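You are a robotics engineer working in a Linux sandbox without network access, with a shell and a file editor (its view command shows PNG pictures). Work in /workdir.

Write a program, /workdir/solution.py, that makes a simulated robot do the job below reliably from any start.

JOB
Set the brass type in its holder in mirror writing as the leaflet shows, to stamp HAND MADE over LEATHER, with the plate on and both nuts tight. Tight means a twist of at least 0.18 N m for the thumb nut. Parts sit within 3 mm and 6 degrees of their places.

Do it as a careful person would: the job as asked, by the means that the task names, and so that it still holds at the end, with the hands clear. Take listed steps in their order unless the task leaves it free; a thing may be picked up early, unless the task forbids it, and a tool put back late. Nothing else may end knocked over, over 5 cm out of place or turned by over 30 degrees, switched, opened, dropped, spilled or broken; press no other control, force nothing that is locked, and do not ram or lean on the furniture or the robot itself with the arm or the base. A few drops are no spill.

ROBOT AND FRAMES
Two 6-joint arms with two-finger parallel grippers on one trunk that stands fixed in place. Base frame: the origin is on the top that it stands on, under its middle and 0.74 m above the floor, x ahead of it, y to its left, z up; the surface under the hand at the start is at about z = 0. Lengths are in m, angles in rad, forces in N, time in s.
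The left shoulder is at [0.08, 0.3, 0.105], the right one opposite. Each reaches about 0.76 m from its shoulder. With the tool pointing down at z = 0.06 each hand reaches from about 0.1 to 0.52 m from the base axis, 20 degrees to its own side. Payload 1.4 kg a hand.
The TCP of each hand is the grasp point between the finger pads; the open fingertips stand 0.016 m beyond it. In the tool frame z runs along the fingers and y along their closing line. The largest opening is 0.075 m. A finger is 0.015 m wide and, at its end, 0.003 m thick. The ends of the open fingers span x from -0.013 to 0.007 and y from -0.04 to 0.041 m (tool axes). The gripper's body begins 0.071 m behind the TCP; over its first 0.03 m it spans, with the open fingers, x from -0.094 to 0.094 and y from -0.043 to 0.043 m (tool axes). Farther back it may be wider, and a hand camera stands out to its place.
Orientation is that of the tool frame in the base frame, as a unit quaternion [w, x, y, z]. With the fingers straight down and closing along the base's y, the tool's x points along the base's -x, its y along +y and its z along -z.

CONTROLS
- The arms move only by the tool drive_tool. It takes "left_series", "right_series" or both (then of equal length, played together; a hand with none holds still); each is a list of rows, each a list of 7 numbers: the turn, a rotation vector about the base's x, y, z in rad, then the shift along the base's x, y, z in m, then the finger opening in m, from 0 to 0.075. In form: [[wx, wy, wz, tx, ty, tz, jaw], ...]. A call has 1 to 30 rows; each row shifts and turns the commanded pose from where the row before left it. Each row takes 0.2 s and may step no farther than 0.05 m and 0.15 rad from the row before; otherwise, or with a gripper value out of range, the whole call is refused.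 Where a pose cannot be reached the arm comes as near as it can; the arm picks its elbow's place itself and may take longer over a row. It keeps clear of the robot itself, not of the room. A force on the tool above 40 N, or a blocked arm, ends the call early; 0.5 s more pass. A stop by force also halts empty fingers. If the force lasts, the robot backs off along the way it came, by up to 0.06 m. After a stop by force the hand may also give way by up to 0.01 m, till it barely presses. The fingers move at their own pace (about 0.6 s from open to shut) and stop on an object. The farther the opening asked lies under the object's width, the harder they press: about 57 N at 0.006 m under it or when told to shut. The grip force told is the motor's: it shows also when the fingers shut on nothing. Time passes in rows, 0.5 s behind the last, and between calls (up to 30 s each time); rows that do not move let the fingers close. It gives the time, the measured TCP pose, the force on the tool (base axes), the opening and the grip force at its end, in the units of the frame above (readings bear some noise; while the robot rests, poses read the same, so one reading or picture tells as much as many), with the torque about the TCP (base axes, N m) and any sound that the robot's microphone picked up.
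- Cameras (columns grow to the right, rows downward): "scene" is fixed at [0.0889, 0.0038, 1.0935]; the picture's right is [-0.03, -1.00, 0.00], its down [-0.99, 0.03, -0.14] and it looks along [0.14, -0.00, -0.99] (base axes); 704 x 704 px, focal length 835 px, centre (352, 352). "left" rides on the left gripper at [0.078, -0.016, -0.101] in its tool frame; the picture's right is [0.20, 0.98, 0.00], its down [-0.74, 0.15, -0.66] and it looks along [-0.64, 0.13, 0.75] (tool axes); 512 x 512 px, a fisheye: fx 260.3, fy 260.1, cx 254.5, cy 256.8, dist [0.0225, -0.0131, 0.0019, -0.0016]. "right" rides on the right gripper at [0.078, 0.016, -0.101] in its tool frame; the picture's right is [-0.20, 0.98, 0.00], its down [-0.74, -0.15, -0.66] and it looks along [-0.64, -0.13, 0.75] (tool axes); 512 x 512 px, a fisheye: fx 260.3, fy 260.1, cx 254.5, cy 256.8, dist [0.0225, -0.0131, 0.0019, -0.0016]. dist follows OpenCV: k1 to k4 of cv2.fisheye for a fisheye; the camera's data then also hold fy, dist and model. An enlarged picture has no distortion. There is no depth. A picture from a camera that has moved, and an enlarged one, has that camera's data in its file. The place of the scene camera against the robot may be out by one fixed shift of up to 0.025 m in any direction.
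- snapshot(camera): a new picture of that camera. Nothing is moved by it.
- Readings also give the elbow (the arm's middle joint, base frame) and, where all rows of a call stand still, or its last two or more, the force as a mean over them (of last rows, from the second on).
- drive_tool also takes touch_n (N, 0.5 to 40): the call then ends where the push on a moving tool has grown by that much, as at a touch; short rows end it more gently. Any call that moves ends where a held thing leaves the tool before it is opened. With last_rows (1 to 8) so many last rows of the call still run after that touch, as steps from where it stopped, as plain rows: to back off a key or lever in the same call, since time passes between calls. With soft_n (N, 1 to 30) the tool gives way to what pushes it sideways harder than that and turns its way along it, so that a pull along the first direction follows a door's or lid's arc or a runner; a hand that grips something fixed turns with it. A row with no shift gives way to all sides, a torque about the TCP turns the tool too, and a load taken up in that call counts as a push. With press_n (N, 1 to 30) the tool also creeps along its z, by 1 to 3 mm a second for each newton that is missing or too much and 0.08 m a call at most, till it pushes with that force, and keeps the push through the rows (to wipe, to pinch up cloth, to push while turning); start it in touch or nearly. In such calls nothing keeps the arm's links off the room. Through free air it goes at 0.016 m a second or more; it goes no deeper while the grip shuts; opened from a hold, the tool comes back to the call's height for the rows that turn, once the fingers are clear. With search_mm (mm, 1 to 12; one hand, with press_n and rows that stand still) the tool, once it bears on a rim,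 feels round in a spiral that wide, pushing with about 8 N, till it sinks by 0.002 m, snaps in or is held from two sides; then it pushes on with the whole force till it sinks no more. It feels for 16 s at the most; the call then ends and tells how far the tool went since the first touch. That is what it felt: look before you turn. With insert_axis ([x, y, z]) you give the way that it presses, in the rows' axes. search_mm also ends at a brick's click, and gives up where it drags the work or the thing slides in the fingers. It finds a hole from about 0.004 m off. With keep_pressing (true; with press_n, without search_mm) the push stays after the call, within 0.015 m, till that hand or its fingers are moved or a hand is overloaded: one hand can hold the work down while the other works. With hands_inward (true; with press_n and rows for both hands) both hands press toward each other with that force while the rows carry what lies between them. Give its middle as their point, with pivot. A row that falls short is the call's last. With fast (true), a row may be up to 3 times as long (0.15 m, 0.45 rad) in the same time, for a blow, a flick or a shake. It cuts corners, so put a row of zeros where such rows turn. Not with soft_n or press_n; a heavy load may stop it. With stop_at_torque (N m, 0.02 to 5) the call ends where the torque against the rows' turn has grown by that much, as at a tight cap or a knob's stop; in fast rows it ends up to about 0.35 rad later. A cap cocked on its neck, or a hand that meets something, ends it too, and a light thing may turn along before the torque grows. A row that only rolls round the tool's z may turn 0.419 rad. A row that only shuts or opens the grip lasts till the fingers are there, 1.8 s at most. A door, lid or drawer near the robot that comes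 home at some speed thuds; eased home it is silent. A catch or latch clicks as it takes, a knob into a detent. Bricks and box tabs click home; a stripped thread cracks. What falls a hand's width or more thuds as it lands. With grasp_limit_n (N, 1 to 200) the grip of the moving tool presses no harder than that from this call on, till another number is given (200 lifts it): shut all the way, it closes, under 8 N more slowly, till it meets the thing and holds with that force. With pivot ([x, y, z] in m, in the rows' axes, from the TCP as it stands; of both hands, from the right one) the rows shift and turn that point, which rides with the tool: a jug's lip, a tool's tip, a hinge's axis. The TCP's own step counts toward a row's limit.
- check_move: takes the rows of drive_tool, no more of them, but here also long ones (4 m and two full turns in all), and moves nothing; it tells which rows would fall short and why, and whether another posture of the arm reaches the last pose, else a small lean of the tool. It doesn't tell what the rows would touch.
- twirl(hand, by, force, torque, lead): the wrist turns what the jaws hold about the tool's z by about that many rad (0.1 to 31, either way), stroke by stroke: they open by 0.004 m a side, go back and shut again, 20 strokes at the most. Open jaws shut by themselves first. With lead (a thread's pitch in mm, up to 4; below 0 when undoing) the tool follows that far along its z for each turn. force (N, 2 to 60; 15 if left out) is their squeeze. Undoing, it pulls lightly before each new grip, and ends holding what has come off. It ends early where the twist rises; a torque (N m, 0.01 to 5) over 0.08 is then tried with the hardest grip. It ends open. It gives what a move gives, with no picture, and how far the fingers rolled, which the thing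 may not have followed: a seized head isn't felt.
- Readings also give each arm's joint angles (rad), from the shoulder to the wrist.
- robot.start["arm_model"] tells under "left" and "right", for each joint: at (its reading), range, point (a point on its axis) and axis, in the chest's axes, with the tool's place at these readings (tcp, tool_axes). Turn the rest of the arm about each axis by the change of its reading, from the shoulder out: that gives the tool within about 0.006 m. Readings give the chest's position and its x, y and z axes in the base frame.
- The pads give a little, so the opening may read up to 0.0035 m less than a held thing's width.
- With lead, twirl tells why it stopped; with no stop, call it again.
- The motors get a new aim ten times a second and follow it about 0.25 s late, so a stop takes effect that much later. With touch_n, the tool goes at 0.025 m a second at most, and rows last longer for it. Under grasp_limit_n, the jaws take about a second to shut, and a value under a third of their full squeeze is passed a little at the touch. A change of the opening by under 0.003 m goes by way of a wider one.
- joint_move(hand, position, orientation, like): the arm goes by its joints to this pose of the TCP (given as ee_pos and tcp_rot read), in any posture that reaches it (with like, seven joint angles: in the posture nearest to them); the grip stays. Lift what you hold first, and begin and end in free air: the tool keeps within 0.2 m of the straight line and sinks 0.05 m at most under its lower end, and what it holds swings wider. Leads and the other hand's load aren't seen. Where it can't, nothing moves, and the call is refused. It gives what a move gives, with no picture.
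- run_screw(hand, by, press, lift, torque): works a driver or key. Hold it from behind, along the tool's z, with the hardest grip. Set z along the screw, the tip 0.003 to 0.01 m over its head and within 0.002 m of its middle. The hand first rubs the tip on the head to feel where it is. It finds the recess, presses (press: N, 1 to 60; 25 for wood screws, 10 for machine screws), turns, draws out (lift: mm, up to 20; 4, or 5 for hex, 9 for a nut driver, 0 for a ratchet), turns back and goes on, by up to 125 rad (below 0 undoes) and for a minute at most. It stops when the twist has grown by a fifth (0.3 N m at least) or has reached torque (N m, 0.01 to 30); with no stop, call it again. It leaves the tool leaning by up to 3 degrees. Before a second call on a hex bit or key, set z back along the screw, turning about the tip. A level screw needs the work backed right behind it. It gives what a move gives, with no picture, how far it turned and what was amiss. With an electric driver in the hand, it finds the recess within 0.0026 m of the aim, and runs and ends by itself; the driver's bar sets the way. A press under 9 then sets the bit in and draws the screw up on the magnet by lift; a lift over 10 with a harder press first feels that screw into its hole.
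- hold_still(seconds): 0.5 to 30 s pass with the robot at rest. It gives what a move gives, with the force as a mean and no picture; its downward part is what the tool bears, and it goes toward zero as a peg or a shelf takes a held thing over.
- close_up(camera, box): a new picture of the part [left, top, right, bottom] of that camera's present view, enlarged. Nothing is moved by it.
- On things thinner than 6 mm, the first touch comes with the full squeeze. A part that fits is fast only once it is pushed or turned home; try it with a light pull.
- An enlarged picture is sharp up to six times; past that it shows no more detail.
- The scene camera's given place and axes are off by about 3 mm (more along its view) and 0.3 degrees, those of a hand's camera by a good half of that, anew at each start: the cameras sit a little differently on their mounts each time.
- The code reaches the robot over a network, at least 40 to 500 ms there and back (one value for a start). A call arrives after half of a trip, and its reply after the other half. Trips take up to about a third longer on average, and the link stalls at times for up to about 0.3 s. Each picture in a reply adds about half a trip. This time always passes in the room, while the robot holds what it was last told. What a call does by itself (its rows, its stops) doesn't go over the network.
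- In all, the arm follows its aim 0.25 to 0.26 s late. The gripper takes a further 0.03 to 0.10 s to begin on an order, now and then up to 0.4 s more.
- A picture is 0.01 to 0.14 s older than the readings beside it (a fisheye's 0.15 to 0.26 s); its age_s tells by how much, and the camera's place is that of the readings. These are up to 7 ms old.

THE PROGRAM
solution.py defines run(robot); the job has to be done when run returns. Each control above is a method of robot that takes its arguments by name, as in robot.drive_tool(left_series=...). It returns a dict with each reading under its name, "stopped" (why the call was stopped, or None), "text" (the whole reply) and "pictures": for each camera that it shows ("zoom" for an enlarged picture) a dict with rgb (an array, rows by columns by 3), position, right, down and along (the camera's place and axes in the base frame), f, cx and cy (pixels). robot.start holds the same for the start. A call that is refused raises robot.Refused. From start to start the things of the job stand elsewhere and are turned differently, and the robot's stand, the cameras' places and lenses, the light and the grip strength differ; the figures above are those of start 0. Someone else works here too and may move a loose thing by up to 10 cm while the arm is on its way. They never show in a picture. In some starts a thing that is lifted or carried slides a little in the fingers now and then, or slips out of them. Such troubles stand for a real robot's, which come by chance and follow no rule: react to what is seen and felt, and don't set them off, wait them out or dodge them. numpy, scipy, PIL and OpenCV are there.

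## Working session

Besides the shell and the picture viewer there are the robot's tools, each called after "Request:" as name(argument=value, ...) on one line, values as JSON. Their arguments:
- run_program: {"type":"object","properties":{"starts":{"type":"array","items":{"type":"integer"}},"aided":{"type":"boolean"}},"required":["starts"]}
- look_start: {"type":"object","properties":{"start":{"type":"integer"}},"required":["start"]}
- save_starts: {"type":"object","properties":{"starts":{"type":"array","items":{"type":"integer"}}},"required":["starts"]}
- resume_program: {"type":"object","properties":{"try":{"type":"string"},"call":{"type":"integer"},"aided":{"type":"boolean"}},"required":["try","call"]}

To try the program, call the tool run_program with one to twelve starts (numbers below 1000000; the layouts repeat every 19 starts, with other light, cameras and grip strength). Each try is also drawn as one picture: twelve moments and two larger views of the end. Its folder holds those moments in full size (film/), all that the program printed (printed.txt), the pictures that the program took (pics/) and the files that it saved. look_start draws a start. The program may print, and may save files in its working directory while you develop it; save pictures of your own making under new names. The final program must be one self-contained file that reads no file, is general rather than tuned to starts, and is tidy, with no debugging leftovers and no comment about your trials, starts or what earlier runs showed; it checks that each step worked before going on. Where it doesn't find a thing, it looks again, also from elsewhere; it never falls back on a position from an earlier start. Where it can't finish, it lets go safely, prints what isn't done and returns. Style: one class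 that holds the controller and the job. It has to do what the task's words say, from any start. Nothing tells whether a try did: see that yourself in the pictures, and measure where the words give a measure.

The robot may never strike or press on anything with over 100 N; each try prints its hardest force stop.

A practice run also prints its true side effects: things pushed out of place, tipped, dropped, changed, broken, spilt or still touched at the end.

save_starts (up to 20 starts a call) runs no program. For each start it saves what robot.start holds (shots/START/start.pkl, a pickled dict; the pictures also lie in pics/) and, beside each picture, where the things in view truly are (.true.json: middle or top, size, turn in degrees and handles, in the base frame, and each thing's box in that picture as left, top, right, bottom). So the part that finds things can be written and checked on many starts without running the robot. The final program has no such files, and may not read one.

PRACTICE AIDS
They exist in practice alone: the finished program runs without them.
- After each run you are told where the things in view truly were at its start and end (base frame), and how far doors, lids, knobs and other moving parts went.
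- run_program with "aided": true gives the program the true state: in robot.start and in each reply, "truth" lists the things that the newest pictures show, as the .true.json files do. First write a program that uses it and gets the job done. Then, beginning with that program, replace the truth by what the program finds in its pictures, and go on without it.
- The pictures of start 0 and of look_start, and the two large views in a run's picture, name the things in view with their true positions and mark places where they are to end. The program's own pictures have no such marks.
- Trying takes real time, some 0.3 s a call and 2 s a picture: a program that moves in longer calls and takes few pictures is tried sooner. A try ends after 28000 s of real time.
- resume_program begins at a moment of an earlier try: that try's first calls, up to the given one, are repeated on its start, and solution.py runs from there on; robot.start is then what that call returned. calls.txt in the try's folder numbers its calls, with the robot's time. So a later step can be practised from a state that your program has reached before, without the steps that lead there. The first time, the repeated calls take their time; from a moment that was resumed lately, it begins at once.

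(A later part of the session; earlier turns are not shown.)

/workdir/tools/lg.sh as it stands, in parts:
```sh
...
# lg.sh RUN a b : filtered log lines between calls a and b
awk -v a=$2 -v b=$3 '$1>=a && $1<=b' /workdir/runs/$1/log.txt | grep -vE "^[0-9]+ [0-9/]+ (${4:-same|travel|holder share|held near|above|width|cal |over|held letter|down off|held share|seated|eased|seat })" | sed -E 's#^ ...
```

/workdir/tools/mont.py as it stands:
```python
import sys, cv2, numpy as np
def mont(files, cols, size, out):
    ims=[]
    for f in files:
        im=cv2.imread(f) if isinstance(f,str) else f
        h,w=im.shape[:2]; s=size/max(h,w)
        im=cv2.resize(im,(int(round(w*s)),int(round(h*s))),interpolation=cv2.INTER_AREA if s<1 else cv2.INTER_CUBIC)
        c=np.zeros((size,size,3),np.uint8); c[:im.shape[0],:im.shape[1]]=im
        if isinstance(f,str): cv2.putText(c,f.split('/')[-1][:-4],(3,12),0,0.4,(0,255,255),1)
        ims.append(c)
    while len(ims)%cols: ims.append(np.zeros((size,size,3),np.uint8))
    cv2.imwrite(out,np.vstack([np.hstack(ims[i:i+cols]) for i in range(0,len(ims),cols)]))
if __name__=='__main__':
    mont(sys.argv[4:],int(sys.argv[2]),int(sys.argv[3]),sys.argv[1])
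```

Request:
run_program(starts=[58,60,64,70,72,107,118,47,54,71])

```text
start 58: the program ran to its end; ended at 724 s after 297 calls; force stops 0; side effects: none; picture: runs/032_start58/film.png
truly, at the start (base frame, m): type holder middle [0.255, 0.055, 0.027], turned -90.0 degrees; letter h type middle [0.356, -0.11, 0.025], turned 149.0 degrees; letter a type middle [0.355, -0.277, 0.025], turned 28.0 degrees; letter n type middle [0.47, 0.367, 0.008], turned 13.0 degrees; letter d type middle [0.262, 0.229, 0.025], turned 63.0 degrees; letter m type middle [0.313, 0.441, 0.013], turned 59.0 degrees; letter a type middle [0.39, 0.308, 0.025], turned -96.0 degrees; letter d type middle [0.378, 0.439, 0.009], turned 38.0 degrees; letter e type middle [0.152, 0.095, 0.009], turned 75.0 degrees; diamond type middle [0.456, 0.184, 0.013], turned -78.0 degrees; letter l type middle [0.447, -0.098, 0.013], turned -153.0 degrees; letter e type middle [0.16, 0.007, 0.008], turned -162.0 degrees; letter a type middle [0.221, -0.189, 0.025], turned -168.0 degrees; letter t type middle [0.212, -0.222, 0.025], turned -99.0 degrees; letter h type middle [0.159, -0.051, 0.008], turned 145.0 degrees; letter e type middle [0.463, -0.24, 0.013], turned -153.0 degrees
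truly, at the end (base frame, m): type holder middle [0.255, 0.055, 0.027], turned -90.0 degrees; letter h type middle [0.356, -0.11, 0.025], turned 149.0 degrees; letter a type middle [0.355, -0.277, 0.025], turned 28.0 degrees; letter n type middle [0.47, 0.367, 0.008], turned 13.0 degrees; letter d type middle [0.262, 0.229, 0.025], turned 63.0 degrees; letter a type middle [0.39, 0.308, 0.025], turned -96.0 degrees; letter e type middle [0.152, 0.095, 0.009], turned 75.0 degrees; diamond type middle [0.456, 0.184, 0.013], turned -78.0 degrees; letter l type middle [0.447, -0.098, 0.013], turned -153.0 degrees; letter e type middle [0.16, 0.007, 0.008], turned -162.0 degrees; letter a type middle [0.221, -0.189, 0.025], turned -168.0 degrees; letter t type middle [0.212, -0.222, 0.025], turned -99.0 degrees; letter h type middle [0.149, -0.07, 0.008], turned 140.0 degrees; letter e type middle [0.463, -0.24, 0.013], turned -153.0 degrees; letter r type middle [0.402, 0.236, 0.025], turned -136.0 degrees; diamond type middle [0.199, 0.198, 0.025], turned 160.0 degrees
CRASH Traceback (most recent call last):
  File "solution.py", line 2553, in run
    try: main(job)
         ~~~~^^^^^
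  File "solution.py", line 2557, in main
    job.run()
    ~~~~~~~^^
  File "solution.py", line 2511, in run
    in_order = self.attempt(self.step) if in_order else self.attempt(self.recover, self.survey)
               ~~~~~~~~~~~~^^^^^^^^^^^
  File "solution.py", line 2583, in attempt
    if time.time()-DEV.t0>1500: raise RuntimeError('wall clock')
                                ^^^^^^^^^^^^^^^^^^^^^^^^^^^^^^^^
RuntimeError: wall clock

start 60: the program ran to its end; ended at 745 s after 404 calls; force stops 0; side effects: none; picture: runs/032_start60/film.png
truly, at the start (base frame, m): type holder middle [0.205, -0.145, 0.027], turned -90.0 degrees; letter h type middle [0.272, -0.239, 0.025], turned 10.0 degrees; letter a type middle [0.138, -0.297, 0.025], turned 87.0 degrees; letter n type middle [0.08, 0.082, 0.013], turned -131.0 degrees; letter d type middle [0.402, -0.022, 0.013], turned -45.0 degrees; letter m type middle [0.331, 0.14, 0.025], turned -67.0 degrees; letter a type middle [0.3, 0.184, 0.025], turned 18.0 degrees; letter d type middle [0.115, -0.039, 0.013], turned -120.0 degrees; letter e type middle [0.102, -0.092, 0.009], turned -57.0 degrees; diamond type middle [0.399, 0.029, 0.013], turned -10.0 degrees; letter l type middle [0.415, -0.442, 0.009], turned -73.0 degrees; letter e type middle [0.107, -0.468, 0.013], turned 28.0 degrees; letter a type middle [0.269, -0.16, 0.025], turned -61.0 degrees; letter t type middle [0.405, -0.355, 0.013], turned 140.0 degrees; letter h type middle [0.211, -0.425, 0.025], turned -61.0 degrees; letter e type middle [0.355, -0.447, 0.025], turned 151.0 degrees
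truly, at the end (base frame, m): type holder middle [0.209, -0.138, 0.027], turned -78.0 degrees; letter h type middle [0.275, -0.237, 0.025], turned 13.0 degrees; letter a type middle [0.138, -0.297, 0.025], turned 87.0 degrees; letter n type middle [0.08, 0.082, 0.013], turned -131.0 degrees; letter d type middle [0.402, -0.022, 0.013], turned -45.0 degrees; letter m type middle [0.331, 0.14, 0.025], turned -67.0 degrees; letter a type middle [0.3, 0.184, 0.025], turned 18.0 degrees; letter d type middle [0.115, -0.039, 0.013], turned -120.0 degrees; letter e type middle [0.102, -0.092, 0.009], turned -57.0 degrees; diamond type middle [0.399, 0.029, 0.013], turned -10.0 degrees; letter l type middle [0.415, -0.442, 0.009], turned -73.0 degrees; letter e type middle [0.107, -0.468, 0.013], turned 28.0 degrees; letter a type middle [0.271, -0.16, 0.025], turned -62.0 degrees; letter t type middle [0.405, -0.355, 0.013], turned 140.0 degrees; letter h type middle [0.211, -0.425, 0.025], turned -61.0 degrees; letter e type middle [0.355, -0.447, 0.025], turned 151.0 degrees
CRASH Traceback (most recent call last):
  File "solution.py", line 2553, in run
    try: main(job)
         ~~~~^^^^^
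  File "solution.py", line 2557, in main
    job.run()
    ~~~~~~~^^
  File "solution.py", line 2511, in run
    in_order = self.attempt(self.step) if in_order else self.attempt(self.recover, self.survey)
               ~~~~~~~~~~~~^^^^^^^^^^^
  File "solution.py", line 2583, in attempt
    if time.time()-DEV.t0>1500: raise RuntimeError('wall clock')
                                ^^^^^^^^^^^^^^^^^^^^^^^^^^^^^^^^
RuntimeError: wall clock

start 64: the program ran to its end; ended at 828 s after 344 calls; force stops 0; side effects: none; picture: runs/032_start64/film.png
truly, at the start (base frame, m): type holder middle [0.218, -0.051, 0.025], turned 71.0 degrees; letter h type middle [0.221, -0.23, 0.013], turned -147.0 degrees; letter a type middle [0.518, -0.114, 0.008], turned 37.0 degrees; letter n type middle [0.332, 0.134, 0.025], turned 180.0 degrees; letter d type middle [0.246, 0.347, 0.025], turned 66.0 degrees; letter m type middle [0.519, 0.255, 0.013], turned 123.0 degrees; letter a type middle [0.364, 0.351, 0.025], turned 177.0 degrees; letter d type middle [0.365, 0.136, 0.025], turned -85.0 degrees; letter e type middle [0.357, 0.269, 0.025], turned 97.0 degrees; diamond type middle [0.217, 0.297, 0.013], turned 27.0 degrees; letter l type middle [0.279, -0.268, 0.025], turned -14.0 degrees; letter e type middle [0.433, -0.236, 0.025], turned -62.0 degrees; letter a type middle [0.394, -0.326, 0.025], turned -41.0 degrees; letter t type middle [0.38, 0.07, 0.025], turned 65.0 degrees; letter e type middle [0.198, -0.275, 0.009], turned 75.0 degrees; diamond type middle [0.202, 0.345, 0.013], turned -60.0 degrees
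truly, at the end (base frame, m): type holder middle [0.218, -0.051, 0.025], turned 71.0 degrees; letter h type middle [0.221, -0.23, 0.013], turned -147.0 degrees; letter a type middle [0.518, -0.114, 0.008], turned 37.0 degrees; letter n type middle [0.332, 0.134, 0.025], turned 180.0 degrees; letter d type middle [0.246, 0.347, 0.025], turned 66.0 degrees; letter m type middle [0.519, 0.255, 0.013], turned 123.0 degrees; letter a type middle [0.364, 0.351, 0.025], turned 177.0 degrees; letter d type middle [0.365, 0.136, 0.025], turned -85.0 degrees; letter e type middle [0.357, 0.269, 0.025], turned 97.0 degrees; diamond type middle [0.217, 0.297, 0.013], turned 27.0 degrees; letter l type middle [0.279, -0.268, 0.025], turned -14.0 degrees; letter e type middle [0.433, -0.236, 0.025], turned -62.0 degrees; letter a type middle [0.394, -0.326, 0.025], turned -41.0 degrees; letter t type middle [0.38, 0.07, 0.025], turned 65.0 degrees; letter e type middle [0.198, -0.275, 0.009], turned 75.0 degrees; diamond type middle [0.202, 0.345, 0.013], turned -60.0 degrees
CRASH Traceback (most recent call last):
  File "solution.py", line 2553, in run
    try: main(job)
         ~~~~^^^^^
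  File "solution.py", line 2557, in main
    job.run()
    ~~~~~~~^^
  File "solution.py", line 2515, in run
    if not self.attempt(self.recover, self.park):
           ~~~~~~~~~~~~^^^^^^^^^^^^^^^^^^^^^^^^^
  File "solution.py", line 2583, in attempt
    if time.time()-DEV.t0>1500: raise RuntimeError('wall clock')
                                ^^^^^^^^^^^^^^^^^^^^^^^^^^^^^^^^
RuntimeError: wall clock

start 70: the program ran to its end; ended at 794 s after 351 calls; force stops 0; side effects: type nut2 is still touched; picture: runs/032_start70/film.png
truly, at the start (base frame, m): type holder middle [0.189, 0.029, 0.024], turned -40.0 degrees; letter h type middle [0.28, -0.25, 0.025], turned -90.0 degrees; letter a type middle [0.279, -0.124, 0.025], turned 44.0 degrees; letter n type middle [0.365, -0.041, 0.025], turned -177.0 degrees; letter d type middle [0.485, 0.289, 0.025], turned -107.0 degrees; letter m type middle [0.525, 0.11, 0.008], turned 141.0 degrees; letter a type middle [0.397, 0.373, 0.008], turned -86.0 degrees; letter d type middle [0.358, 0.101, 0.025], turned 0.0 degrees; letter e type middle [0.447, 0.152, 0.025], turned -113.0 degrees; diamond type middle [0.278, 0.305, 0.025], turned 62.0 degrees; letter l type middle [0.446, -0.175, 0.025], turned -53.0 degrees; letter e type middle [0.384, -0.276, 0.025], turned -10.0 degrees; letter a type middle [0.355, -0.189, 0.025], turned -148.0 degrees; letter t type middle [0.439, -0.351, 0.025], turned -71.0 degrees; letter h type middle [0.192, -0.158, 0.013], turned 98.0 degrees; letter e type middle [0.265, -0.285, 0.025], turned 1.0 degrees
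truly, at the end (base frame, m): type holder middle [0.188, 0.029, 0.024], turned -40.0 degrees; letter h type middle [0.28, -0.25, 0.025], turned -90.0 degrees; letter a type middle [0.279, -0.124, 0.025], turned 44.0 degrees; letter n type middle [0.368, -0.037, 0.025], turned -179.0 degrees; letter d type middle [0.485, 0.289, 0.025], turned -107.0 degrees; letter m type middle [0.525, 0.11, 0.008], turned 141.0 degrees; letter a type middle [0.397, 0.373, 0.008], turned -86.0 degrees; letter d type middle [0.358, 0.101, 0.025], turned 0.0 degrees; letter e type middle [0.447, 0.152, 0.025], turned -113.0 degrees; diamond type middle [0.308, 0.215, 0.025], turned 54.0 degrees; letter l type middle [0.446, -0.175, 0.025], turned -53.0 degrees; letter e type middle [0.384, -0.276, 0.025], turned -10.0 degrees; letter a type middle [0.355, -0.189, 0.025], turned -148.0 degrees; letter t type middle [0.439, -0.351, 0.025], turned -71.0 degrees; letter h type middle [0.192, -0.158, 0.013], turned 98.0 degrees; letter e type middle [0.265, -0.285, 0.025], turned 1.0 degrees
CRASH st recent call last):
  File "solution.py", line 2553, in run
    try: main(job)
         ~~~~^^^^^
  File "solution.py", line 2557, in main
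    job.run()
    ~~~~~~~^^
  File "solution.py", line 2511, in run
    in_order = self.attempt(self.step) if in_order else self.attempt(self.recover, self.survey)
                                                        ~~~~~~~~~~~~^^^^^^^^^^^^^^^^^^^^^^^^^^^
  File "solution.py", line 2583, in attempt
    if time.time()-DEV.t0>1500: raise RuntimeError('wall clock')
                                ^^^^^^^^^^^^^^^^^^^^^^^^^^^^^^^^
RuntimeError: wall clock

start 72: the program ran to its end; ended at 855 s after 355 calls; force stops 0; side effects: none; picture: runs/032_start72/film.png
truly, at the start (base frame, m): type holder middle [0.141, 0.055, 0.015], turned 92.0 degrees; letter a type middle [0.329, -0.191, 0.025], turned 171.0 degrees; letter n type middle [0.244, 0.262, 0.025], turned 159.0 degrees; letter d type middle [0.42, 0.272, 0.025], turned 142.0 degrees; letter a type middle [0.233, -0.061, 0.025], turned -177.0 degrees; letter d type middle [0.172, 0.279, 0.013], turned 74.0 degrees; letter e type middle [0.173, 0.23, 0.013], turned -102.0 degrees; diamond type middle [0.332, -0.083, 0.025], turned 160.0 degrees; letter l type middle [0.226, 0.08, 0.025], turned -54.0 degrees; letter e type middle [0.33, 0.063, 0.025], turned -53.0 degrees; letter a type middle [0.219, -0.391, 0.025], turned 114.0 degrees; letter t type middle [0.462, -0.331, 0.013], turned -94.0 degrees; letter h type middle [0.248, -0.217, 0.025], turned 137.0 degrees; letter e type middle [0.465, -0.251, 0.008], turned -16.0 degrees; letter r type middle [0.382, 0.304, 0.025], turned -121.0 degrees; diamond type middle [0.381, 0.201, 0.025], turned -118.0 degrees
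truly, at the end (base frame, m): type holder middle [0.141, 0.055, 0.015], turned 92.0 degrees; letter h type middle [0.125, -0.181, 0.013], turned -123.0 degrees; letter a type middle [0.329, -0.191, 0.025], turned 171.0 degrees; letter n type middle [0.244, 0.262, 0.025], turned 159.0 degrees; letter m type middle [0.215, -0.161, 0.025], turned -155.0 degrees; letter a type middle [0.233, -0.061, 0.025], turned -177.0 degrees; letter d type middle [0.172, 0.279, 0.013], turned 74.0 degrees; letter e type middle [0.173, 0.23, 0.013], turned -102.0 degrees; diamond type middle [0.332, -0.083, 0.025], turned 160.0 degrees; letter l type middle [0.226, 0.08, 0.025], turned -54.0 degrees; letter e type middle [0.33, 0.063, 0.025], turned -53.0 degrees; letter a type middle [0.219, -0.391, 0.025], turned 114.0 degrees; letter h type middle [0.248, -0.217, 0.025], turned 137.0 degrees; letter r type middle [0.382, 0.304, 0.025], turned -121.0 degrees; slotted plate middle [0.141, 0.056, 0.018], turned -89.0 degrees; thumb nut middle [0.258, 0.013, 0.024], turned 122.0 degrees
CRASH Traceback (most recent call last):
  File "solution.py", line 2553, in run
    try: main(job)
         ~~~~^^^^^
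  File "solution.py", line 2557, in main
    job.run()
    ~~~~~~~^^
  File "solution.py", line 2511, in run
    in_order = self.attempt(self.step) if in_order else self.attempt(self.recover, self.survey)
               ~~~~~~~~~~~~^^^^^^^^^^^
  File "solution.py", line 2583, in attempt
    if time.time()-DEV.t0>1500: raise RuntimeError('wall clock')
                                ^^^^^^^^^^^^^^^^^^^^^^^^^^^^^^^^
RuntimeError: wall clock

start 107: the program ran to its end; ended at 839 s after 315 calls; force stops 0; side effects: none; picture: runs/032_start107/film.png
truly, at the start (base frame, m): type holder middle [0.33, -0.18, 0.027], turned 94.0 degrees; letter h type middle [0.204, -0.217, 0.013], turned -167.0 degrees; letter a type middle [0.269, -0.486, 0.025], turned 88.0 degrees; letter n type middle [0.456, 0.189, 0.025], turned 108.0 degrees; letter d type middle [0.293, 0.179, 0.025], turned -33.0 degrees; letter m type middle [0.404, 0.169, 0.025], turned -23.0 degrees; letter a type middle [0.416, 0.119, 0.025], turned -125.0 degrees; letter d type middle [0.317, 0.222, 0.013], turned -92.0 degrees; letter e type middle [0.249, 0.075, 0.025], turned 113.0 degrees; diamond type middle [0.516, 0.11, 0.008], turned -173.0 degrees; letter l type middle [0.527, -0.395, 0.013], turned -54.0 degrees; letter e type middle [0.205, -0.415, 0.013], turned -79.0 degrees; letter a type middle [0.197, -0.006, 0.013], turned -60.0 degrees; letter t type middle [0.218, -0.305, 0.009], turned 107.0 degrees; letter h type middle [0.436, -0.339, 0.025], turned -89.0 degrees; letter e type middle [0.187, -0.335, 0.013], turned 167.0 degrees
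truly, at the end (base frame, m): type holder middle [0.33, -0.18, 0.027], turned 94.0 degrees; letter h type middle [0.203, -0.217, 0.013], turned -166.0 degrees; letter a type middle [0.269, -0.486, 0.025], turned 88.0 degrees; letter n type middle [0.456, 0.189, 0.025], turned 108.0 degrees; letter d type middle [0.293, 0.179, 0.025], turned -33.0 degrees; letter m type middle [0.404, 0.169, 0.025], turned -23.0 degrees; letter a type middle [0.416, 0.119, 0.025], turned -125.0 degrees; letter d type middle [0.317, 0.222, 0.013], turned -92.0 degrees; letter e type middle [0.249, 0.075, 0.025], turned 113.0 degrees; diamond type middle [0.516, 0.11, 0.008], turned -173.0 degrees; letter l type middle [0.527, -0.395, 0.013], turned -54.0 degrees; letter e type middle [0.205, -0.415, 0.013], turned -79.0 degrees; letter a type middle [0.197, -0.006, 0.013], turned -60.0 degrees; letter t type middle [0.218, -0.305, 0.009], turned 107.0 degrees; letter h type middle [0.436, -0.339, 0.025], turned -89.0 degrees; letter e type middle [0.187, -0.335, 0.013], turned 167.0 degrees
CRASH Traceback (most recent call last):
  File "solution.py", line 2553, in run
    try: main(job)
         ~~~~^^^^^
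  File "solution.py", line 2557, in main
    job.run()
    ~~~~~~~^^
  File "solution.py", line 2511, in run
    in_order = self.attempt(self.step) if in_order else self.attempt(self.recover, self.survey)
               ~~~~~~~~~~~~^^^^^^^^^^^
  File "solution.py", line 2583, in attempt
    if time.time()-DEV.t0>1500: raise RuntimeError('wall clock')
                                ^^^^^^^^^^^^^^^^^^^^^^^^^^^^^^^^
RuntimeError: wall clock

start 118: the program ran to its end; ended at 416 s after 163 calls; force stops 0; side effects: none; picture: runs/032_start118/film.png
truly, at the start (base frame, m): type holder middle [0.305, -0.095, 0.027], turned -90.0 degrees; letter h type middle [0.501, -0.242, 0.013], turned 164.0 degrees; letter a type middle [0.386, -0.331, 0.025], turned -21.0 degrees; letter d type middle [0.526, 0.099, 0.008], turned 3.0 degrees; letter m type middle [0.302, 0.191, 0.025], turned 50.0 degrees; letter a type middle [0.246, 0.289, 0.008], turned 72.0 degrees; letter d type middle [0.244, 0.196, 0.025], turned 152.0 degrees; letter e type middle [0.423, 0.172, 0.025], turned -122.0 degrees; diamond type middle [0.511, -0.025, 0.008], turned 158.0 degrees; letter l type middle [0.462, -0.444, 0.025], turned 30.0 degrees; letter e type middle [0.244, -0.077, 0.025], turned -24.0 degrees; letter a type middle [0.479, -0.365, 0.025], turned 163.0 degrees; letter t type middle [0.508, -0.145, 0.013], turned 87.0 degrees; letter h type middle [0.417, -0.411, 0.025], turned -55.0 degrees; letter r type middle [0.455, 0.243, 0.025], turned 77.0 degrees; diamond type middle [0.371, 0.207, 0.025], turned -36.0 degrees
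truly, at the end (base frame, m): type holder middle [0.305, -0.095, 0.027], turned -90.0 degrees; letter h type middle [0.501, -0.242, 0.013], turned 164.0 degrees; letter a type middle [0.386, -0.331, 0.025], turned -21.0 degrees; letter n type middle [0.222, -0.115, 0.013], turned -8.0 degrees; letter d type middle [0.526, 0.099, 0.008], turned 3.0 degrees; letter m type middle [0.302, 0.191, 0.025], turned 50.0 degrees; letter a type middle [0.246, 0.289, 0.008], turned 72.0 degrees; letter d type middle [0.244, 0.196, 0.025], turned 152.0 degrees; letter e type middle [0.423, 0.172, 0.025], turned -123.0 degrees; diamond type middle [0.511, -0.025, 0.008], turned 158.0 degrees; letter l type middle [0.462, -0.444, 0.025], turned 30.0 degrees; letter e type middle [0.244, -0.077, 0.025], turned -24.0 degrees; letter a type middle [0.479, -0.365, 0.025], turned 163.0 degrees; letter t type middle [0.508, -0.145, 0.013], turned 87.0 degrees; letter h type middle [0.417, -0.411, 0.025], turned -56.0 degrees; letter e type middle [0.178, -0.302, 0.013], turned 13.0 degrees
Not done: nuts (the grip missed a plate).

start 47: the program ran to its end; ended at 942 s after 334 calls; force stops 0; side effects: none; picture: runs/032_start47/film.png
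truly, at the start (base frame, m): type holder middle [0.305, -0.045, 0.027], turned -90.0 degrees; letter h type middle [0.214, -0.075, 0.013], turned -149.0 degrees; letter a type middle [0.297, -0.368, 0.025], turned -147.0 degrees; letter n type middle [0.205, 0.027, 0.013], turned 47.0 degrees; letter d type middle [0.377, -0.059, 0.025], turned 56.0 degrees; letter m type middle [0.218, -0.164, 0.013], turned 134.0 degrees; letter a type middle [0.28, 0.143, 0.025], turned 73.0 degrees; letter d type middle [0.404, 0.289, 0.025], turned 158.0 degrees; letter e type middle [0.196, 0.247, 0.009], turned 73.0 degrees; letter l type middle [0.372, -0.167, 0.025], turned 102.0 degrees; letter e type middle [0.389, -0.353, 0.025], turned 154.0 degrees; letter a type middle [0.373, -0.125, 0.025], turned 155.0 degrees; letter t type middle [0.294, -0.271, 0.025], turned 144.0 degrees; letter h type middle [0.324, -0.33, 0.025], turned -78.0 degrees; letter e type middle [0.511, -0.084, 0.013], turned 9.0 degrees; letter r type middle [0.516, 0.224, 0.013], turned -85.0 degrees
truly, at the end (base frame, m): type holder middle [0.305, -0.045, 0.027], turned -90.0 degrees; letter h type middle [0.214, -0.075, 0.013], turned -149.0 degrees; letter a type middle [0.297, -0.368, 0.025], turned -147.0 degrees; letter n type middle [0.205, 0.027, 0.013], turned 47.0 degrees; letter d type middle [0.377, -0.059, 0.025], turned 56.0 degrees; letter m type middle [0.218, -0.164, 0.013], turned 134.0 degrees; letter a type middle [0.28, 0.143, 0.025], turned 73.0 degrees; letter d type middle [0.404, 0.289, 0.025], turned 158.0 degrees; letter e type middle [0.196, 0.247, 0.009], turned 73.0 degrees; diamond type middle [0.245, 0.093, 0.025], turned 20.0 degrees; letter l type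 middle [0.372, -0.167, 0.025], turned 102.0 degrees; letter e type middle [0.389, -0.353, 0.025], turned 154.0 degrees; letter a type middle [0.373, -0.125, 0.025], turned 155.0 degrees; letter t type middle [0.294, -0.271, 0.025], turned 144.0 degrees; letter h type middle [0.324, -0.33, 0.025], turned -78.0 degrees; letter e type middle [0.511, -0.084, 0.013], turned 9.0 degrees
CRASH Traceback (most recent call last):
  File "solution.py", line 2553, in run
    try: main(job)
         ~~~~^^^^^
  File "solution.py", line 2557, in main
    job.run()
    ~~~~~~~^^
  File "solution.py", line 2511, in run
    in_order = self.attempt(self.step) if in_order else self.attempt(self.recover, self.survey)
               ~~~~~~~~~~~~^^^^^^^^^^^
  File "solution.py", line 2583, in attempt
    if time.time()-DEV.t0>1500: raise RuntimeError('wall clock')
                                ^^^^^^^^^^^^^^^^^^^^^^^^^^^^^^^^
RuntimeError: wall clock

start 54: the program ran to its end; ended at 833 s after 354 calls; force stops 0; side effects: none; picture: runs/032_start54/film.png
truly, at the start (base frame, m): type holder middle [0.305, 0.105, 0.027], turned -90.0 degrees; letter h type middle [0.211, 0.022, 0.013], turned -72.0 degrees; letter a type middle [0.531, -0.161, 0.013], turned -162.0 degrees; letter n type middle [0.379, 0.1, 0.025], turned -56.0 degrees; letter d type middle [0.507, 0.221, 0.013], turned 73.0 degrees; letter m type middle [0.266, 0.367, 0.025], turned -18.0 degrees; letter a type middle [0.344, 0.478, 0.013], turned -76.0 degrees; letter d type middle [0.508, 0.038, 0.013], turned 159.0 degrees; letter e type middle [0.517, 0.17, 0.009], turned -73.0 degrees; diamond type middle [0.25, 0.412, 0.025], turned 57.0 degrees; letter l type middle [0.506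, 0.084, 0.013], turned -79.0 degrees; letter e type middle [0.214, -0.104, 0.013], turned 171.0 degrees; letter a type middle [0.412, -0.147, 0.025], turned -159.0 degrees; letter t type middle [0.218, 0.156, 0.013], turned -140.0 degrees; letter h type middle [0.509, -0.177, 0.008], turned 58.0 degrees; letter e type middle [0.419, -0.062, 0.025], turned -118.0 degrees
truly, at the end (base frame, m): type holder middle [0.305, 0.105, 0.027], turned -90.0 degrees; letter h type middle [0.211, 0.022, 0.013], turned -72.0 degrees; letter a type middle [0.531, -0.161, 0.013], turned -162.0 degrees; letter n type middle [0.38, 0.1, 0.025], turned -56.0 degrees; letter d type middle [0.507, 0.221, 0.013], turned 73.0 degrees; letter m type middle [0.266, 0.367, 0.025], turned -18.0 degrees; letter a type middle [0.344, 0.478, 0.013], turned -76.0 degrees; letter d type middle [0.508, 0.038, 0.013], turned 159.0 degrees; letter e type middle [0.517, 0.17, 0.009], turned -73.0 degrees; diamond type middle [0.25, 0.412, 0.025], turned 57.0 degrees; letter l type middle [0.506, 0.084, 0.013], turned -79.0 degrees; letter e type middle [0.214, -0.104, 0.013], turned 171.0 degrees; letter a type middle [0.412, -0.147, 0.025], turned -159.0 degrees; letter t type middle [0.218, 0.156, 0.013], turned -140.0 degrees; letter h type middle [0.509, -0.177, 0.008], turned 58.0 degrees; letter e type middle [0.419, -0.062, 0.025], turned -118.0 degrees
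CRASH Traceback (most recent call last):
  File "solution.py", line 2553, in run
    try: main(job)
         ~~~~^^^^^
  File "solution.py", line 2557, in main
    job.run()
    ~~~~~~~^^
  File "solution.py", line 2511, in run
    in_order = self.attempt(self.step) if in_order else self.attempt(self.recover, self.survey)
               ~~~~~~~~~~~~^^^^^^^^^^^
  File "solution.py", line 2583, in attempt
    if time.time()-DEV.t0>1500: raise RuntimeError('wall clock')
                                ^^^^^^^^^^^^^^^^^^^^^^^^^^^^^^^^
RuntimeError: wall clock

start 71: the program ran to its end; ended at 299 s after 102 calls; force stops 0; side effects: none; picture: runs/032_start71/film.png
truly, at the start (base frame, m): type holder middle [0.205, -0.095, 0.027], turned -90.0 degrees; letter h type middle [0.107, -0.287, 0.008], turned 176.0 degrees; letter a type middle [0.381, -0.382, 0.025], turned -62.0 degrees; letter n type middle [0.261, -0.079, 0.025], turned -176.0 degrees; letter d type middle [0.307, 0.275, 0.013], turned -96.0 degrees; letter m type middle [0.331, 0.148, 0.025], turned 100.0 degrees; letter a type middle [0.12, 0.259, 0.013], turned 85.0 degrees; letter d type middle [0.147, 0.284, 0.008], turned -136.0 degrees; letter e type middle [0.204, 0.119, 0.025], turned 73.0 degrees; diamond type middle [0.338, 0.188, 0.025], turned 60.0 degrees; letter l type middle [0.312, -0.444, 0.025], turned -44.0 degrees; letter e type middle [0.086, -0.162, 0.013], turned 28.0 degrees; letter a type middle [0.403, -0.205, 0.013], turned 23.0 degrees; letter t type middle [0.401, -0.139, 0.009], turned -111.0 degrees; letter h type middle [0.112, -0.415, 0.013], turned 37.0 degrees; letter e type middle [0.399, -0.331, 0.013], turned 51.0 degrees
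truly, at the end (base frame, m): type holder middle [0.205, -0.095, 0.027], turned -90.0 degrees; letter h type middle [0.107, -0.287, 0.008], turned 176.0 degrees; letter a type middle [0.381, -0.382, 0.025], turned -62.0 degrees; letter n type middle [0.261, -0.079, 0.025], turned -176.0 degrees; letter d type middle [0.307, 0.275, 0.013], turned -96.0 degrees; letter m type middle [0.331, 0.148, 0.025], turned 100.0 degrees; letter a type middle [0.12, 0.259, 0.013], turned 85.0 degrees; letter d type middle [0.147, 0.284, 0.008], turned -136.0 degrees; letter e type middle [0.204, 0.119, 0.025], turned 73.0 degrees; diamond type middle [0.338, 0.188, 0.025], turned 60.0 degrees; letter l type middle [0.312, -0.444, 0.025], turned -44.0 degrees; letter e type middle [0.086, -0.162, 0.013], turned 28.0 degrees; letter a type middle [0.403, -0.205, 0.013], turned 23.0 degrees; letter t type middle [0.401, -0.139, 0.009], turned -111.0 degrees; letter h type middle [0.112, -0.415, 0.013], turned 37.0 degrees; letter e type middle [0.399, -0.331, 0.013], turned 51.0 degrees
Not done: nuts (no part that is needed is found within reach).
```

```bash
cd /workdir; for s in 58 64 70; do echo == $s; awk '{print}' runs/032_start$s/log.txt | grep -vE "^[0-9]+ [0-9/]+ (same|travel|holder share|held near|above|width|cal |over|held letter|down off|held share|seated|eased|seat |stroke (True|False)|nut share|check )" | cut -c1-170 | head -70; done
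```

```text
== 58
12 5/39/4 plate 0.97 [0.375 0.066 0.025]
12 5/55/8 holder [0.88, 0.46, 0.28, 0.27, 0.3, 0.29, 0.34, 0.31]
12 5/55/8 holder votes -3.28 of 7
12 5/86/21 survey [] [('piece', [0.148, -0.04, 0.008]), ('A', [0.211, -0.178, 0.024]), ('T', [0.202, -0.211, 0.024]), ('piece', [0.149, 0.018, 0.008]), ('piece', [0.141, 
31 69/186/31 calibrated [1 1 1 1 1 1 1 1 1 1 1] [-10.   4.   2.  50.  29. -72.  -7.  -4.   2.   0.   9.  -1.  -1.  -3.  -3.  -0.   1.   2.  -2.  -2.  -1.]
31 69/186/31 holder votes 4.33 of 6
48 119/268/43 calibrated [1 1 1 1 1 1 1 1 1 1 1 1] [  3.   0.   2.  44.   6.  46.  11.   1.   1.   3.   7.  -6. -19. -15.   3.   0.   1.   1.   0.   2.   1.]
48 119/268/43 holder votes 4.09 of 6
48 119/269/43 take plate right moves 1 cost 0.71 [0.374 0.066 0.027] tool pitch 21 side 0 head -90
50 125/276/43 relocate None None score 0.96 [-0.  -0.5  1.1  1.  -0.   0.1] 
55 133/289/43 DROP plate 0.7
57 136/293/43 slip right joints allow a turn about the tool's z of: [2.618, -1.571] [0.279 0.066 0.088]
58 137/294/43 TROUBLE a part slipped out of the fingers
72 146/332/47 plate 0.65 [0.287 0.069 0.028]
72 146/337/50 plate 0.65 [0.287 0.069 0.028]
72 146/340/53 plate 0.97 [0.288 0.068 0.027]
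72 146/352/65 survey [] [('piece', [0.148, -0.04, 0.008]), ('A', [0.211, -0.178, 0.025]), ('T', [0.202, -0.211, 0.024]), ('piece', [0.149, 0.018, 0.008]), ('piece', [0.14
72 146/356/68 take plate left moves 2 cost 5.13 [0.288 0.068 0.027] tool pitch -24 side 38 head -75
76 180/386/69 relocate None None score 0.83 [ 0.5  2.2 -2.   4.7 -0.3  0. ] ASKEW
76 180/400/73 take plate left moves 2 cost 3.12 [0.285 0.069 0.026] tool pitch 7 side -14 head 92
80 194/415/74 relocate None None score 0.88 [-1.1  0.6  2.3 -4.   0.3 -0. ] ASKEW
83 203/435/77 TROUBLE the grip missed a plate
97 211/473/82 plate 0.75 [0.294 0.068 0.026]
97 211/477/86 plate 0.75 [0.294 0.068 0.026]
97 211/483/89 plate 0.98 [0.295 0.068 0.026]
97 211/520/104 survey [] [('piece', [0.148, -0.04, 0.008]), ('A', [0.211, -0.178, 0.025]), ('T', [0.202, -0.211, 0.024]), ('piece', [0.149, 0.018, 0.008]), ('piece', [0.1
97 211/553/114 take plate left moves 2 cost 4.00 [0.295 0.068 0.026] tool pitch 7 side -20 head 92
101 251/583/115 relocate None None score 0.97 [-0.1  3.2  0.6  1.  -0.2  0.1] ASKEW
106 262/618/120 stage 0 [0.373 0.065 0.027] tip 0 pitch 0 side 0 head 91
110 268/631/120 set down at [-0.9 -0.8 -2.8  0.  -0.5  0.2]
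113 271/638/121 relocate None None score 0.97 [-0.3 -0.   0.5  1.5  0.2 -0.1] 
113 271/638/121 take plate left moves 1 cost 1.53 [0.373 0.065 0.028] tool pitch -0 side -1 head 90
115 273/643/121 relocate None None score 0.95 [ 0.4  0.5  0.3  0.2  0.4 -0.1] 
127 286/671/122 pushed [-0.61  0.22  3.61 -0.43 -0.36 -0.21]
130 289/677/123 plate share 0.93 [-0.83 -0.69  1.49 -0.4   0.37 -0.03]
134 289/690/128 take nut left moves 2 cost 2.67 [ 0.033 -0.124  0.005] tool pitch -13 side -0 head 180
137 301/702/128 relocate None None score 0.74 [-1.7  0.2  0.6 -0.1  0.6  6.8] 
140 307/714/131 home in [ 1.4 -1.3 -4.1  0.4  0.   0.3]
145 311/726/133 stage 0 [ 0.119 -0.136  0.005] tip 0 pitch -12 side 0 head -150
150 319/738/133 set down at [-0.2  1.1 -0.2 -0.1 -0.   0.2]
153 322/743/133 relocate None None score 0.78 [ -0.8   1.1   2.2  -0.    0.9 -29. ] 
153 322/743/134 take nut left moves 1 cost 0.65 [ 0.118 -0.135  0.005] tool pitch 0 side -0 head -179
156 325/747/134 relocate None None score 0.74 [-0.3 -0.3  1.8  0.4  0.2 -2.1] 
157 327/750/134 home in [ 0.2 -2.2 -3.4  0.3 -0.  -0.1]
163 334/762/135 DROP nut 0.4
165 337/766/135 slip left joints allow a turn about the tool's z of: [3.665, -0.524] [ 0.169 -0.013  0.092]
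166 338/768/135 TROUBLE a part slipped out of the fingers
180 347/825/149 survey [] [('piece', [0.148, -0.042, 0.008]), ('A', [0.211, -0.178, 0.025]), ('T', [0.202, -0.211, 0.024]), ('piece', [0.149, 0.018, 0.008]), ('piece', [0
184 387/924/184 relocate None None score 0.82 [ 1.   0.3  0.  -0.4  0.9 -0.7] 
184 387/994/222 take nut right moves 0 cost 2.31 [ 0.161 -0.009  0.005] tool pitch 29 side -0 head -9
187 423/1020/223 relocate None None score 0.81 [-3.5 -3.8  0.2  0.4 -0.5 -0.2] 
189 423/1140/278 take nut right moves 0 cost 2.29 [ 0.157 -0.013  0.005] tool pitch 29 side 0 head -129
192 478/1148/278 relocate None None score 0.87 [ 3.6  2.9  0.9  0.2 -0.2  4.3] 
196 512/1197/303 take nut left moves 2 cost 4.27 [ 0.162 -0.009  0.005] tool pitch 29 side -0 head 3
200 523/1208/304 relocate None None score 0.78 [-7.1  1.5 -0.2 -0.3  0.5 -1.7] 
201 523/1211/306 take nut left moves 2 cost 3.85 [ 0.155 -0.008  0.005] tool pitch 44 side -1 head 122
204 532/1218/306 relocate None None score 0.81 [ 4.9 -4.4  1.6 -0.  -0.7 -1.8] 
206 532/1229/312 take nut left moves 1 cost 2.04 [ 0.162 -0.015  0.005] tool pitch 0 side 16 head 60
211 546/1237/312 TROUBLE the grip missed a nut
226 557/1281/328 survey [] [('piece', [0.138, -0.059, 0.008]), ('A', [0.211, -0.178, 0.025]), ('T', [0.202, -0.211, 0.024]), ('piece', [0.149, 0.018, 0.008]), ('piece', [
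227 557/1289/328 take nut right moves 1 cost 2.60 [ 0.162 -0.036  0.005] tool pitch -0 side -0 head 180
231 585/1298/329 relocate None None score 0.82 [ 1.2 -2.4  0.7  1.   0.7  1.2] 
232 585/1305/332 take nut right moves 2 cost 3.56 [ 0.164 -0.039  0.005] tool pitch 14 side -1 head 1
235 596/1314/333 relocate None None score 0.79 [-3.1 -0.9 -0.4 -0.9 -0.9 -5.6] 
236 596/1322/338 take nut right moves 1 cost 1.96 [ 0.161 -0.04   0.005] tool pitch 0 side -0 head -172
240 609/1330/338 relocate None None score 0.82 [2.5 1.8 0.6 0.9 0.8 8.8] 
242 612/1332/339 home in [ 1.   1.3 -5.6 -0.1 -0.1 -0.3]
243 613/1335/339 home in [ 0.3  0.8 -5.3 -0.5  0.3  0.1]
244 614/1337/339 TROUBLE the fingers did not get round a nut
259 625/1380/354 survey [] [('nut', [0.164, -0.038, 0.005]), ('piece', [0.138, -0.059, 0.008]), ('A', [0.211, -0.178, 0.025]), ('T', [0.202, -0.211, 0.024]), ('piece', [0
== 64
12 5/33/2 TROUBLE the leaflet is not found
23 5/59/2 TROUBLE the leaflet is not found
34 5/92/7 plate 0.0 0.0
34 5/103/10 plate 0.0 0.0
34 5/111/13 plate 0.41 [ 0.206 -0.047  0.027]
34 5/118/17 plate 0.41 [ 0.206 -0.047  0.027]
34 5/128/23 holder [0.45, 0.32, 0.25, 0.21, 0.22, 0.21, 0.48, 0.59]
34 5/128/23 holder votes 1.98 of 7
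34 5/139/33 survey ['nut'] [('piece', [0.264, -0.401, 0.009])]
66 111/279/47 calibrated [] [0. 0. 0. 0. 0. 0. 0. 0. 0. 0. 0. 0. 0. 0. 0. 0. 0. 0. 0. 0. 0.]
66 111/279/47 TROUBLE the left arm is not calibrated
80 127/321/51 plate 0.0 0.0
80 127/327/54 plate 0.29 [ 0.165 -0.052  0.044]
80 127/332/57 plate 0.41 [ 0.209 -0.045  0.027]
80 127/339/60 plate 0.41 [ 0.209 -0.045  0.027]
80 127/351/67 holder [0.45, 0.26, 0.23, 0.22, 0.22, 0.22, 0.21, 0.23]
80 127/372/77 survey ['nut'] [('piece', [0.264, -0.402, 0.009])]
111 240/535/95 calibrated [] [0. 0. 0. 0. 0. 0. 0. 0. 0. 0. 0. 0. 0. 0. 0. 0. 0. 0. 0. 0. 0.]
111 240/535/95 TROUBLE the left arm is not calibrated
125 255/584/99 plate 0.0 0.0
125 255/595/103 plate 0.37 [ 0.164 -0.016  0.049]
125 255/604/106 plate 0.37 [ 0.164 -0.016  0.049]
125 255/611/110 plate 0.37 [ 0.164 -0.016  0.049]
125 255/637/118 holder [0.45, 0.26, 0.23, 0.25, 0.21, 0.22, 0.23, 0.48]
125 255/672/131 survey ['nut'] [('piece', [0.275, -0.413, 0.008])]
157 357/805/146 calibrated [] [0. 0. 0. 0. 0. 0. 0. 0. 0. 0. 0. 0. 0. 0. 0. 0. 0. 0. 0. 0. 0.]
157 357/805/146 TROUBLE the left arm is not calibrated
157 357/806/148 TROUBLE there is no free way for the hand
171 372/849/152 plate 0.0 0.0
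171 372/857/156 plate 0.0 0.0
171 372/864/159 plate 0.53 [ 0.185 -0.072  0.029]
171 372/869/163 plate 0.53 [ 0.185 -0.072  0.029]
171 372/881/169 holder [0.46, 0.32, 0.29, 0.22, 0.22, 0.21, 0.21, 0.24]
171 372/903/180 survey ['nut'] [('piece', [0.268, -0.408, 0.009])]
202 475/1046/198 calibrated [] [0. 0. 0. 0. 0. 0. 0. 0. 0. 0. 0. 0. 0. 0. 0. 0. 0. 0. 0. 0. 0.]
202 475/1046/198 TROUBLE the left arm is not calibrated
216 491/1084/203 plate 0.0 0.0
216 491/1089/207 plate 0.3 [ 0.174 -0.029  0.047]
216 491/1094/211 plate 0.41 [ 0.209 -0.044  0.027]
216 491/1102/215 plate 0.41 [ 0.209 -0.044  0.027]
216 491/1116/222 holder [0.46, 0.31, 0.23, 0.23, 0.21, 0.21, 0.24, 0.24]
216 491/1139/233 survey ['nut'] [('piece', [0.264, -0.402, 0.009])]
249 591/1253/248 calibrated [] [0. 0. 0. 0. 0. 0. 0. 0. 0. 0. 0. 0. 0. 0. 0. 0. 0. 0. 0. 0. 0.]
249 591/1253/248 TROUBLE the left arm is not calibrated
263 605/1284/253 plate 0.0 0.0
263 605/1288/256 plate 0.28 [ 0.181 -0.035  0.044]
263 605/1291/259 plate 0.28 [ 0.181 -0.035  0.044]
263 605/1294/263 plate 0.29 [ 0.217 -0.086  0.03 ]
263 605/1301/269 holder [0.46, 0.23, 0.2, 0.22, 0.22, 0.23, 0.23, 0.59]
263 605/1316/279 survey ['nut'] [('piece', [0.275, -0.413, 0.007])]
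296 706/1424/296 calibrated [] [0. 0. 0. 0. 0. 0. 0. 0. 0. 0. 0. 0. 0. 0. 0. 0. 0. 0. 0. 0. 0.]
296 706/1424/296 TROUBLE the left arm is not calibrated
310 724/1461/302 plate 0.0 0.0
310 724/1465/306 plate 0.33 [ 0.178 -0.03   0.046]
310 724/1468/309 plate 0.52 [ 0.189 -0.063  0.029]
310 724/1471/312 plate 0.52 [ 0.189 -0.063  0.029]
310 724/1478/319 holder [0.31, 0.32, 0.3, 0.22, 0.24, 0.22, 0.21, 0.24]
310 724/1490/331 survey ['nut'] [('piece', [0.265, -0.409, 0.008])]
344 828/1599/346 calibrated [] [0. 0. 0. 0. 0. 0. 0. 0. 0. 0. 0. 0. 0. 0. 0. 0. 0. 0. 0. 0. 0.]
344 828/1599/346 TROUBLE the left arm is not calibrated
344 828/1599/346 Traceback (most recent call last):
  File "solution.py", line 2553, in run
    try: main(job)
         ~~~~^^^^^
  File "solution.py", line 2557, in main
    job.run()
    ~~~~~~~^^
  File "solution.py", line 2515, in run
    if not self.attempt(self.recover, self.park):
           ~~~~~~~~~~~~^^^^^^^^^^^^^^^^^^^^^^^^^
== 70
12 5/43/3 plate 0.99 [ 0.442 -0.008  0.026]
12 5/50/7 holder [0.4, 0.85, 0.37, 0.28, 0.32, 0.87, 0.85, 0.26]
12 5/51/7 holder votes -1.88 of 3
12 5/76/19 survey [] [('B', [0.334, -0.334, 0.024]), ('H', [0.282, -0.247, 0.024]), ('E', [0.267, -0.282, 0.024]), ('A', [0.282, -0.121, 0.025]), ('H', [0.194, -0.155, 0.
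31 84/198/30 calibrated [1 1 1 1 1 1 1 1 1 1 1 1] [  5.   1.   1.  34. -33.  16.   4.  -6.  -3.  11.   8.  -5.   9.  -4.  -2.  -1.  -0.   4.  -3.  -1.  -1.]
31 84/198/30 holder votes 4.01 of 6
52 144/295/42 calibrated [1 1 1 1 1 1 1 1 1 1] [ -5.  13. -13. -54.   9. -36.  13.  -6.  -1. -12.   3.  -5.  -8. -16.  -6.  -0.   1.  -0.  -4.   0.   1.]
52 144/295/42 holder votes 1.57 of 5
52 144/295/42 take plate right moves 1 cost 0.83 [ 0.441 -0.008  0.027] tool pitch 29 side -0 head -91
54 151/305/42 relocate None None score 0.94 [-1.2 -1.2  0.9  1.1 -0.2 -0.2] 
55 154/307/42 home in [-4.1 -2.  -2.5  0.6 -0.4 -0.1]
56 156/309/42 home in [ 2.6  1.   3.2 -0.5  0.4 -0.1]
61 164/322/43 DROP plate 0.7
63 167/326/43 slip right joints allow a turn about the tool's z of: [3.491, -0.698] [0.275 0.026 0.08 ]
64 169/327/43 TROUBLE a part slipped out of the fingers
79 180/367/45 plate 0.94 [0.27  0.031 0.029]
79 180/390/56 survey [] [('B', [0.334, -0.334, 0.024]), ('H', [0.282, -0.247, 0.024]), ('E', [0.267, -0.282, 0.025]), ('A', [0.282, -0.121, 0.025]), ('H', [0.194, -0.155,
80 180/402/57 take plate left moves 2 cost 3.64 [0.27  0.031 0.029] tool pitch 21 side -11 head 131
84 208/416/57 relocate None None score 0.97 [ 0.4  2.1  2.2  1.9 -0.  -0.2] ASKEW
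84 208/416/58 take plate left moves 2 cost 2.84 [0.268 0.03  0.031] tool pitch 29 side -13 head 133
87 211/424/58 relocate None None score 0.92 [ 2.2 -0.3  0.3 -0.   0.3 -0.1] ASKEW
88 211/426/58 take plate left moves 2 cost 2.44 [0.267 0.032 0.031] tool pitch 21 side -13 head 131
91 215/432/59 relocate None None score 0.94 [-2.1 -0.4 -0.3 -0.5 -0.2  0.1] ASKEW
95 223/445/59 stage 0 [ 0.441 -0.008  0.027] tip 0 pitch 23 side -0 head 89
99 231/459/60 set down at [-1.6  0.9 -1.  -0.4 -0.5  0.3]
102 234/466/60 relocate None None score 0.96 [-0.1 -1.4  1.2  0.8  0.1 -0.1] 
102 234/467/60 take plate left moves 1 cost 0.97 [ 0.443 -0.008  0.028] tool pitch 29 side -1 head 89
104 237/472/60 relocate None None score 0.95 [-1.   0.1 -0.1 -0.7  0.1 -0.1] 
104 237/472/60 take plate left moves 1 cost 1.10 [ 0.442 -0.009  0.028] tool pitch 21 side -0 head 88
106 239/478/61 relocate None None score 0.97 [ 0.   0.4  0.4  0.6 -0.1  0. ] 
106 239/478/61 take plate left moves 1 cost 0.78 [ 0.442 -0.009  0.028] tool pitch 29 side -1 head 89
108 242/484/61 relocate None None score 0.94 [ 0.2 -0.8 -0.8 -0.7  0.2 -0. ] 
108 242/484/61 take plate left moves 1 cost 0.71 [ 0.443 -0.009  0.028] tool pitch 29 side -0 head 88
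110 245/489/61 relocate None None score 0.97 [-0.   0.5  0.1 -0.2 -0.1 -0. ] 
110 245/489/61 take plate left moves 1 cost 0.76 [ 0.442 -0.009  0.028] tool pitch 29 side 0 head 88
127 269/538/63 pushed [-1.28 -0.1   5.05 -0.18  0.31 -0.2 ]
130 273/545/63 plate share 0.91 [ 0.19  0.01  0.81 -0.37 -0.19 -0.08]
130 273/546/63 take nut left moves 1 cost 0.74 [0.27  0.39  0.005] tool pitch 0 side 0 head -91
133 281/558/64 relocate None None score 0.68 [-1.3 -0.4  0.7 -0.   0.4 -0.4] 
134 284/562/64 home in [-1.7 -0.6 -2.3  0.  -0.1  0. ]
139 294/582/64 DROP nut 1.0
141 297/587/64 slip left joints allow a turn about the tool's z of: [4.014, -0.175] [ 0.285 -0.04   0.09 ]
142 299/589/64 TROUBLE a part slipped out of the fingers
156 308/656/77 survey [] [('B', [0.334, -0.334, 0.024]), ('H', [0.282, -0.247, 0.024]), ('E', [0.267, -0.282, 0.025]), ('A', [0.282, -0.121, 0.025]), ('H', [0.194, -0.155
157 308/665/77 take nut left moves 1 cost 1.22 [0.302 0.034 0.017] tool pitch -0 side -0 head 150
161 335/676/77 relocate None None score 0.78 [-0.9 -0.5  0.4  0.2  0.5 -2.9] 
176 360/739/80 pushed [ 0.61 -0.11  5.34  0.4  -0.06 -0.61]
178 364/744/80 stroke left 29
220 542/1131/82 home in [ 0.9  0.8 -3.2  0.4 -0.1  0.3]
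231 583/1212/82 stopped stopped in row 3 (left hand): the torque grew by the amount asked; the commanded pose is now the measured one [-0.2, -1.7, 0.2]
236 591/1221/82 home in [ 1.  -1.4 -3.1  0.3  0.4  0.5]
249 608/1256/82 firm True [0.08 0.13 0.17 0.14 0.32 0.29 0.33 0.29 0.29 0.33 0.36]
257 623/1276/84 take nut right moves 2 cost 5.49 [ 0.222 -0.357  0.013] tool pitch -13 side -0 head -179
260 630/1285/86 tipped 1.01 87 rest 0.60 32
260 630/1285/86 relocate None None score 1.01 [  -0.5    3.3   -2.1 -125.1 -128.8   -2.7] ASKEW
261 630/1287/87 take nut right moves 0 cost 0.81 [ 0.22  -0.357  0.016] tool pitch 0 side -0 head 90
264 639/1296/89 tipped 0.92 49 rest 0.97 57
264 639/1296/89 relocate None None score 0.97 [ -2.2  -1.2  -1.4 125.2 128.7   0.8] 
265 639/1300/90 take nut right moves 2 cost 4.83 [ 0.221 -0.359  0.013] tool pitch -13 side 0 head 180
268 649/1308/92 tipped 0.98 84 rest 0.56 28
268 649/1308/92 relocate None None score 0.98 [   1.5    0.6   -0.6 -128.2 -125.     0.2] ASKEW
269 649/1310/92 take nut right moves 0 cost 0.59 [ 0.22  -0.358  0.013] tool pitch 0 side 0 head 90
272 657/1319/94 tipped 0.86 39 rest 0.95 51
272 657/1319/94 relocate None None score 0.95 [  0.1  -1.5  -0.7 128.1 124.9  -0.2] 
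273 657/1323/95 take nut right moves 2 cost 4.69 [ 0.221 -0.359  0.013] tool pitch -13 side 0 head 180
279 673/1336/97 stage 0 [0.337 0.034 0.023] tip 33 pitch 44 side -0 head -90
284 685/1352/97 set down at [-0.5  1.8  0.4 -0.  -0.1 -0.5]
287 688/1357/97 relocate None None score 0.84 [  2.1   0.9   0.6  -0.    0.3 178.6] 
290 699/1365/98 take nut left moves 1 cost 1.68 [0.335 0.035 0.017] tool pitch -0 side 0 head 149
294 708/1372/98 relocate None None score 0.80 [-2.4 -3.3  0.1  0.3  0.6  2.2] 
```

```bash
cd /workdir; ls runs/032_start64/pics | head -5; python3 tools/mont.py /tmp/m.png 2 700 runs/032_start64/pics/$(ls runs/032_start64/pics | grep scene.png | head -1) runs/032_start118/pics/$(ls runs/032_start118/pics | grep scene.png | head -1)
```

```text
000_left.json
000_left.png
000_right.json
000_right.png
000_scene.json
```

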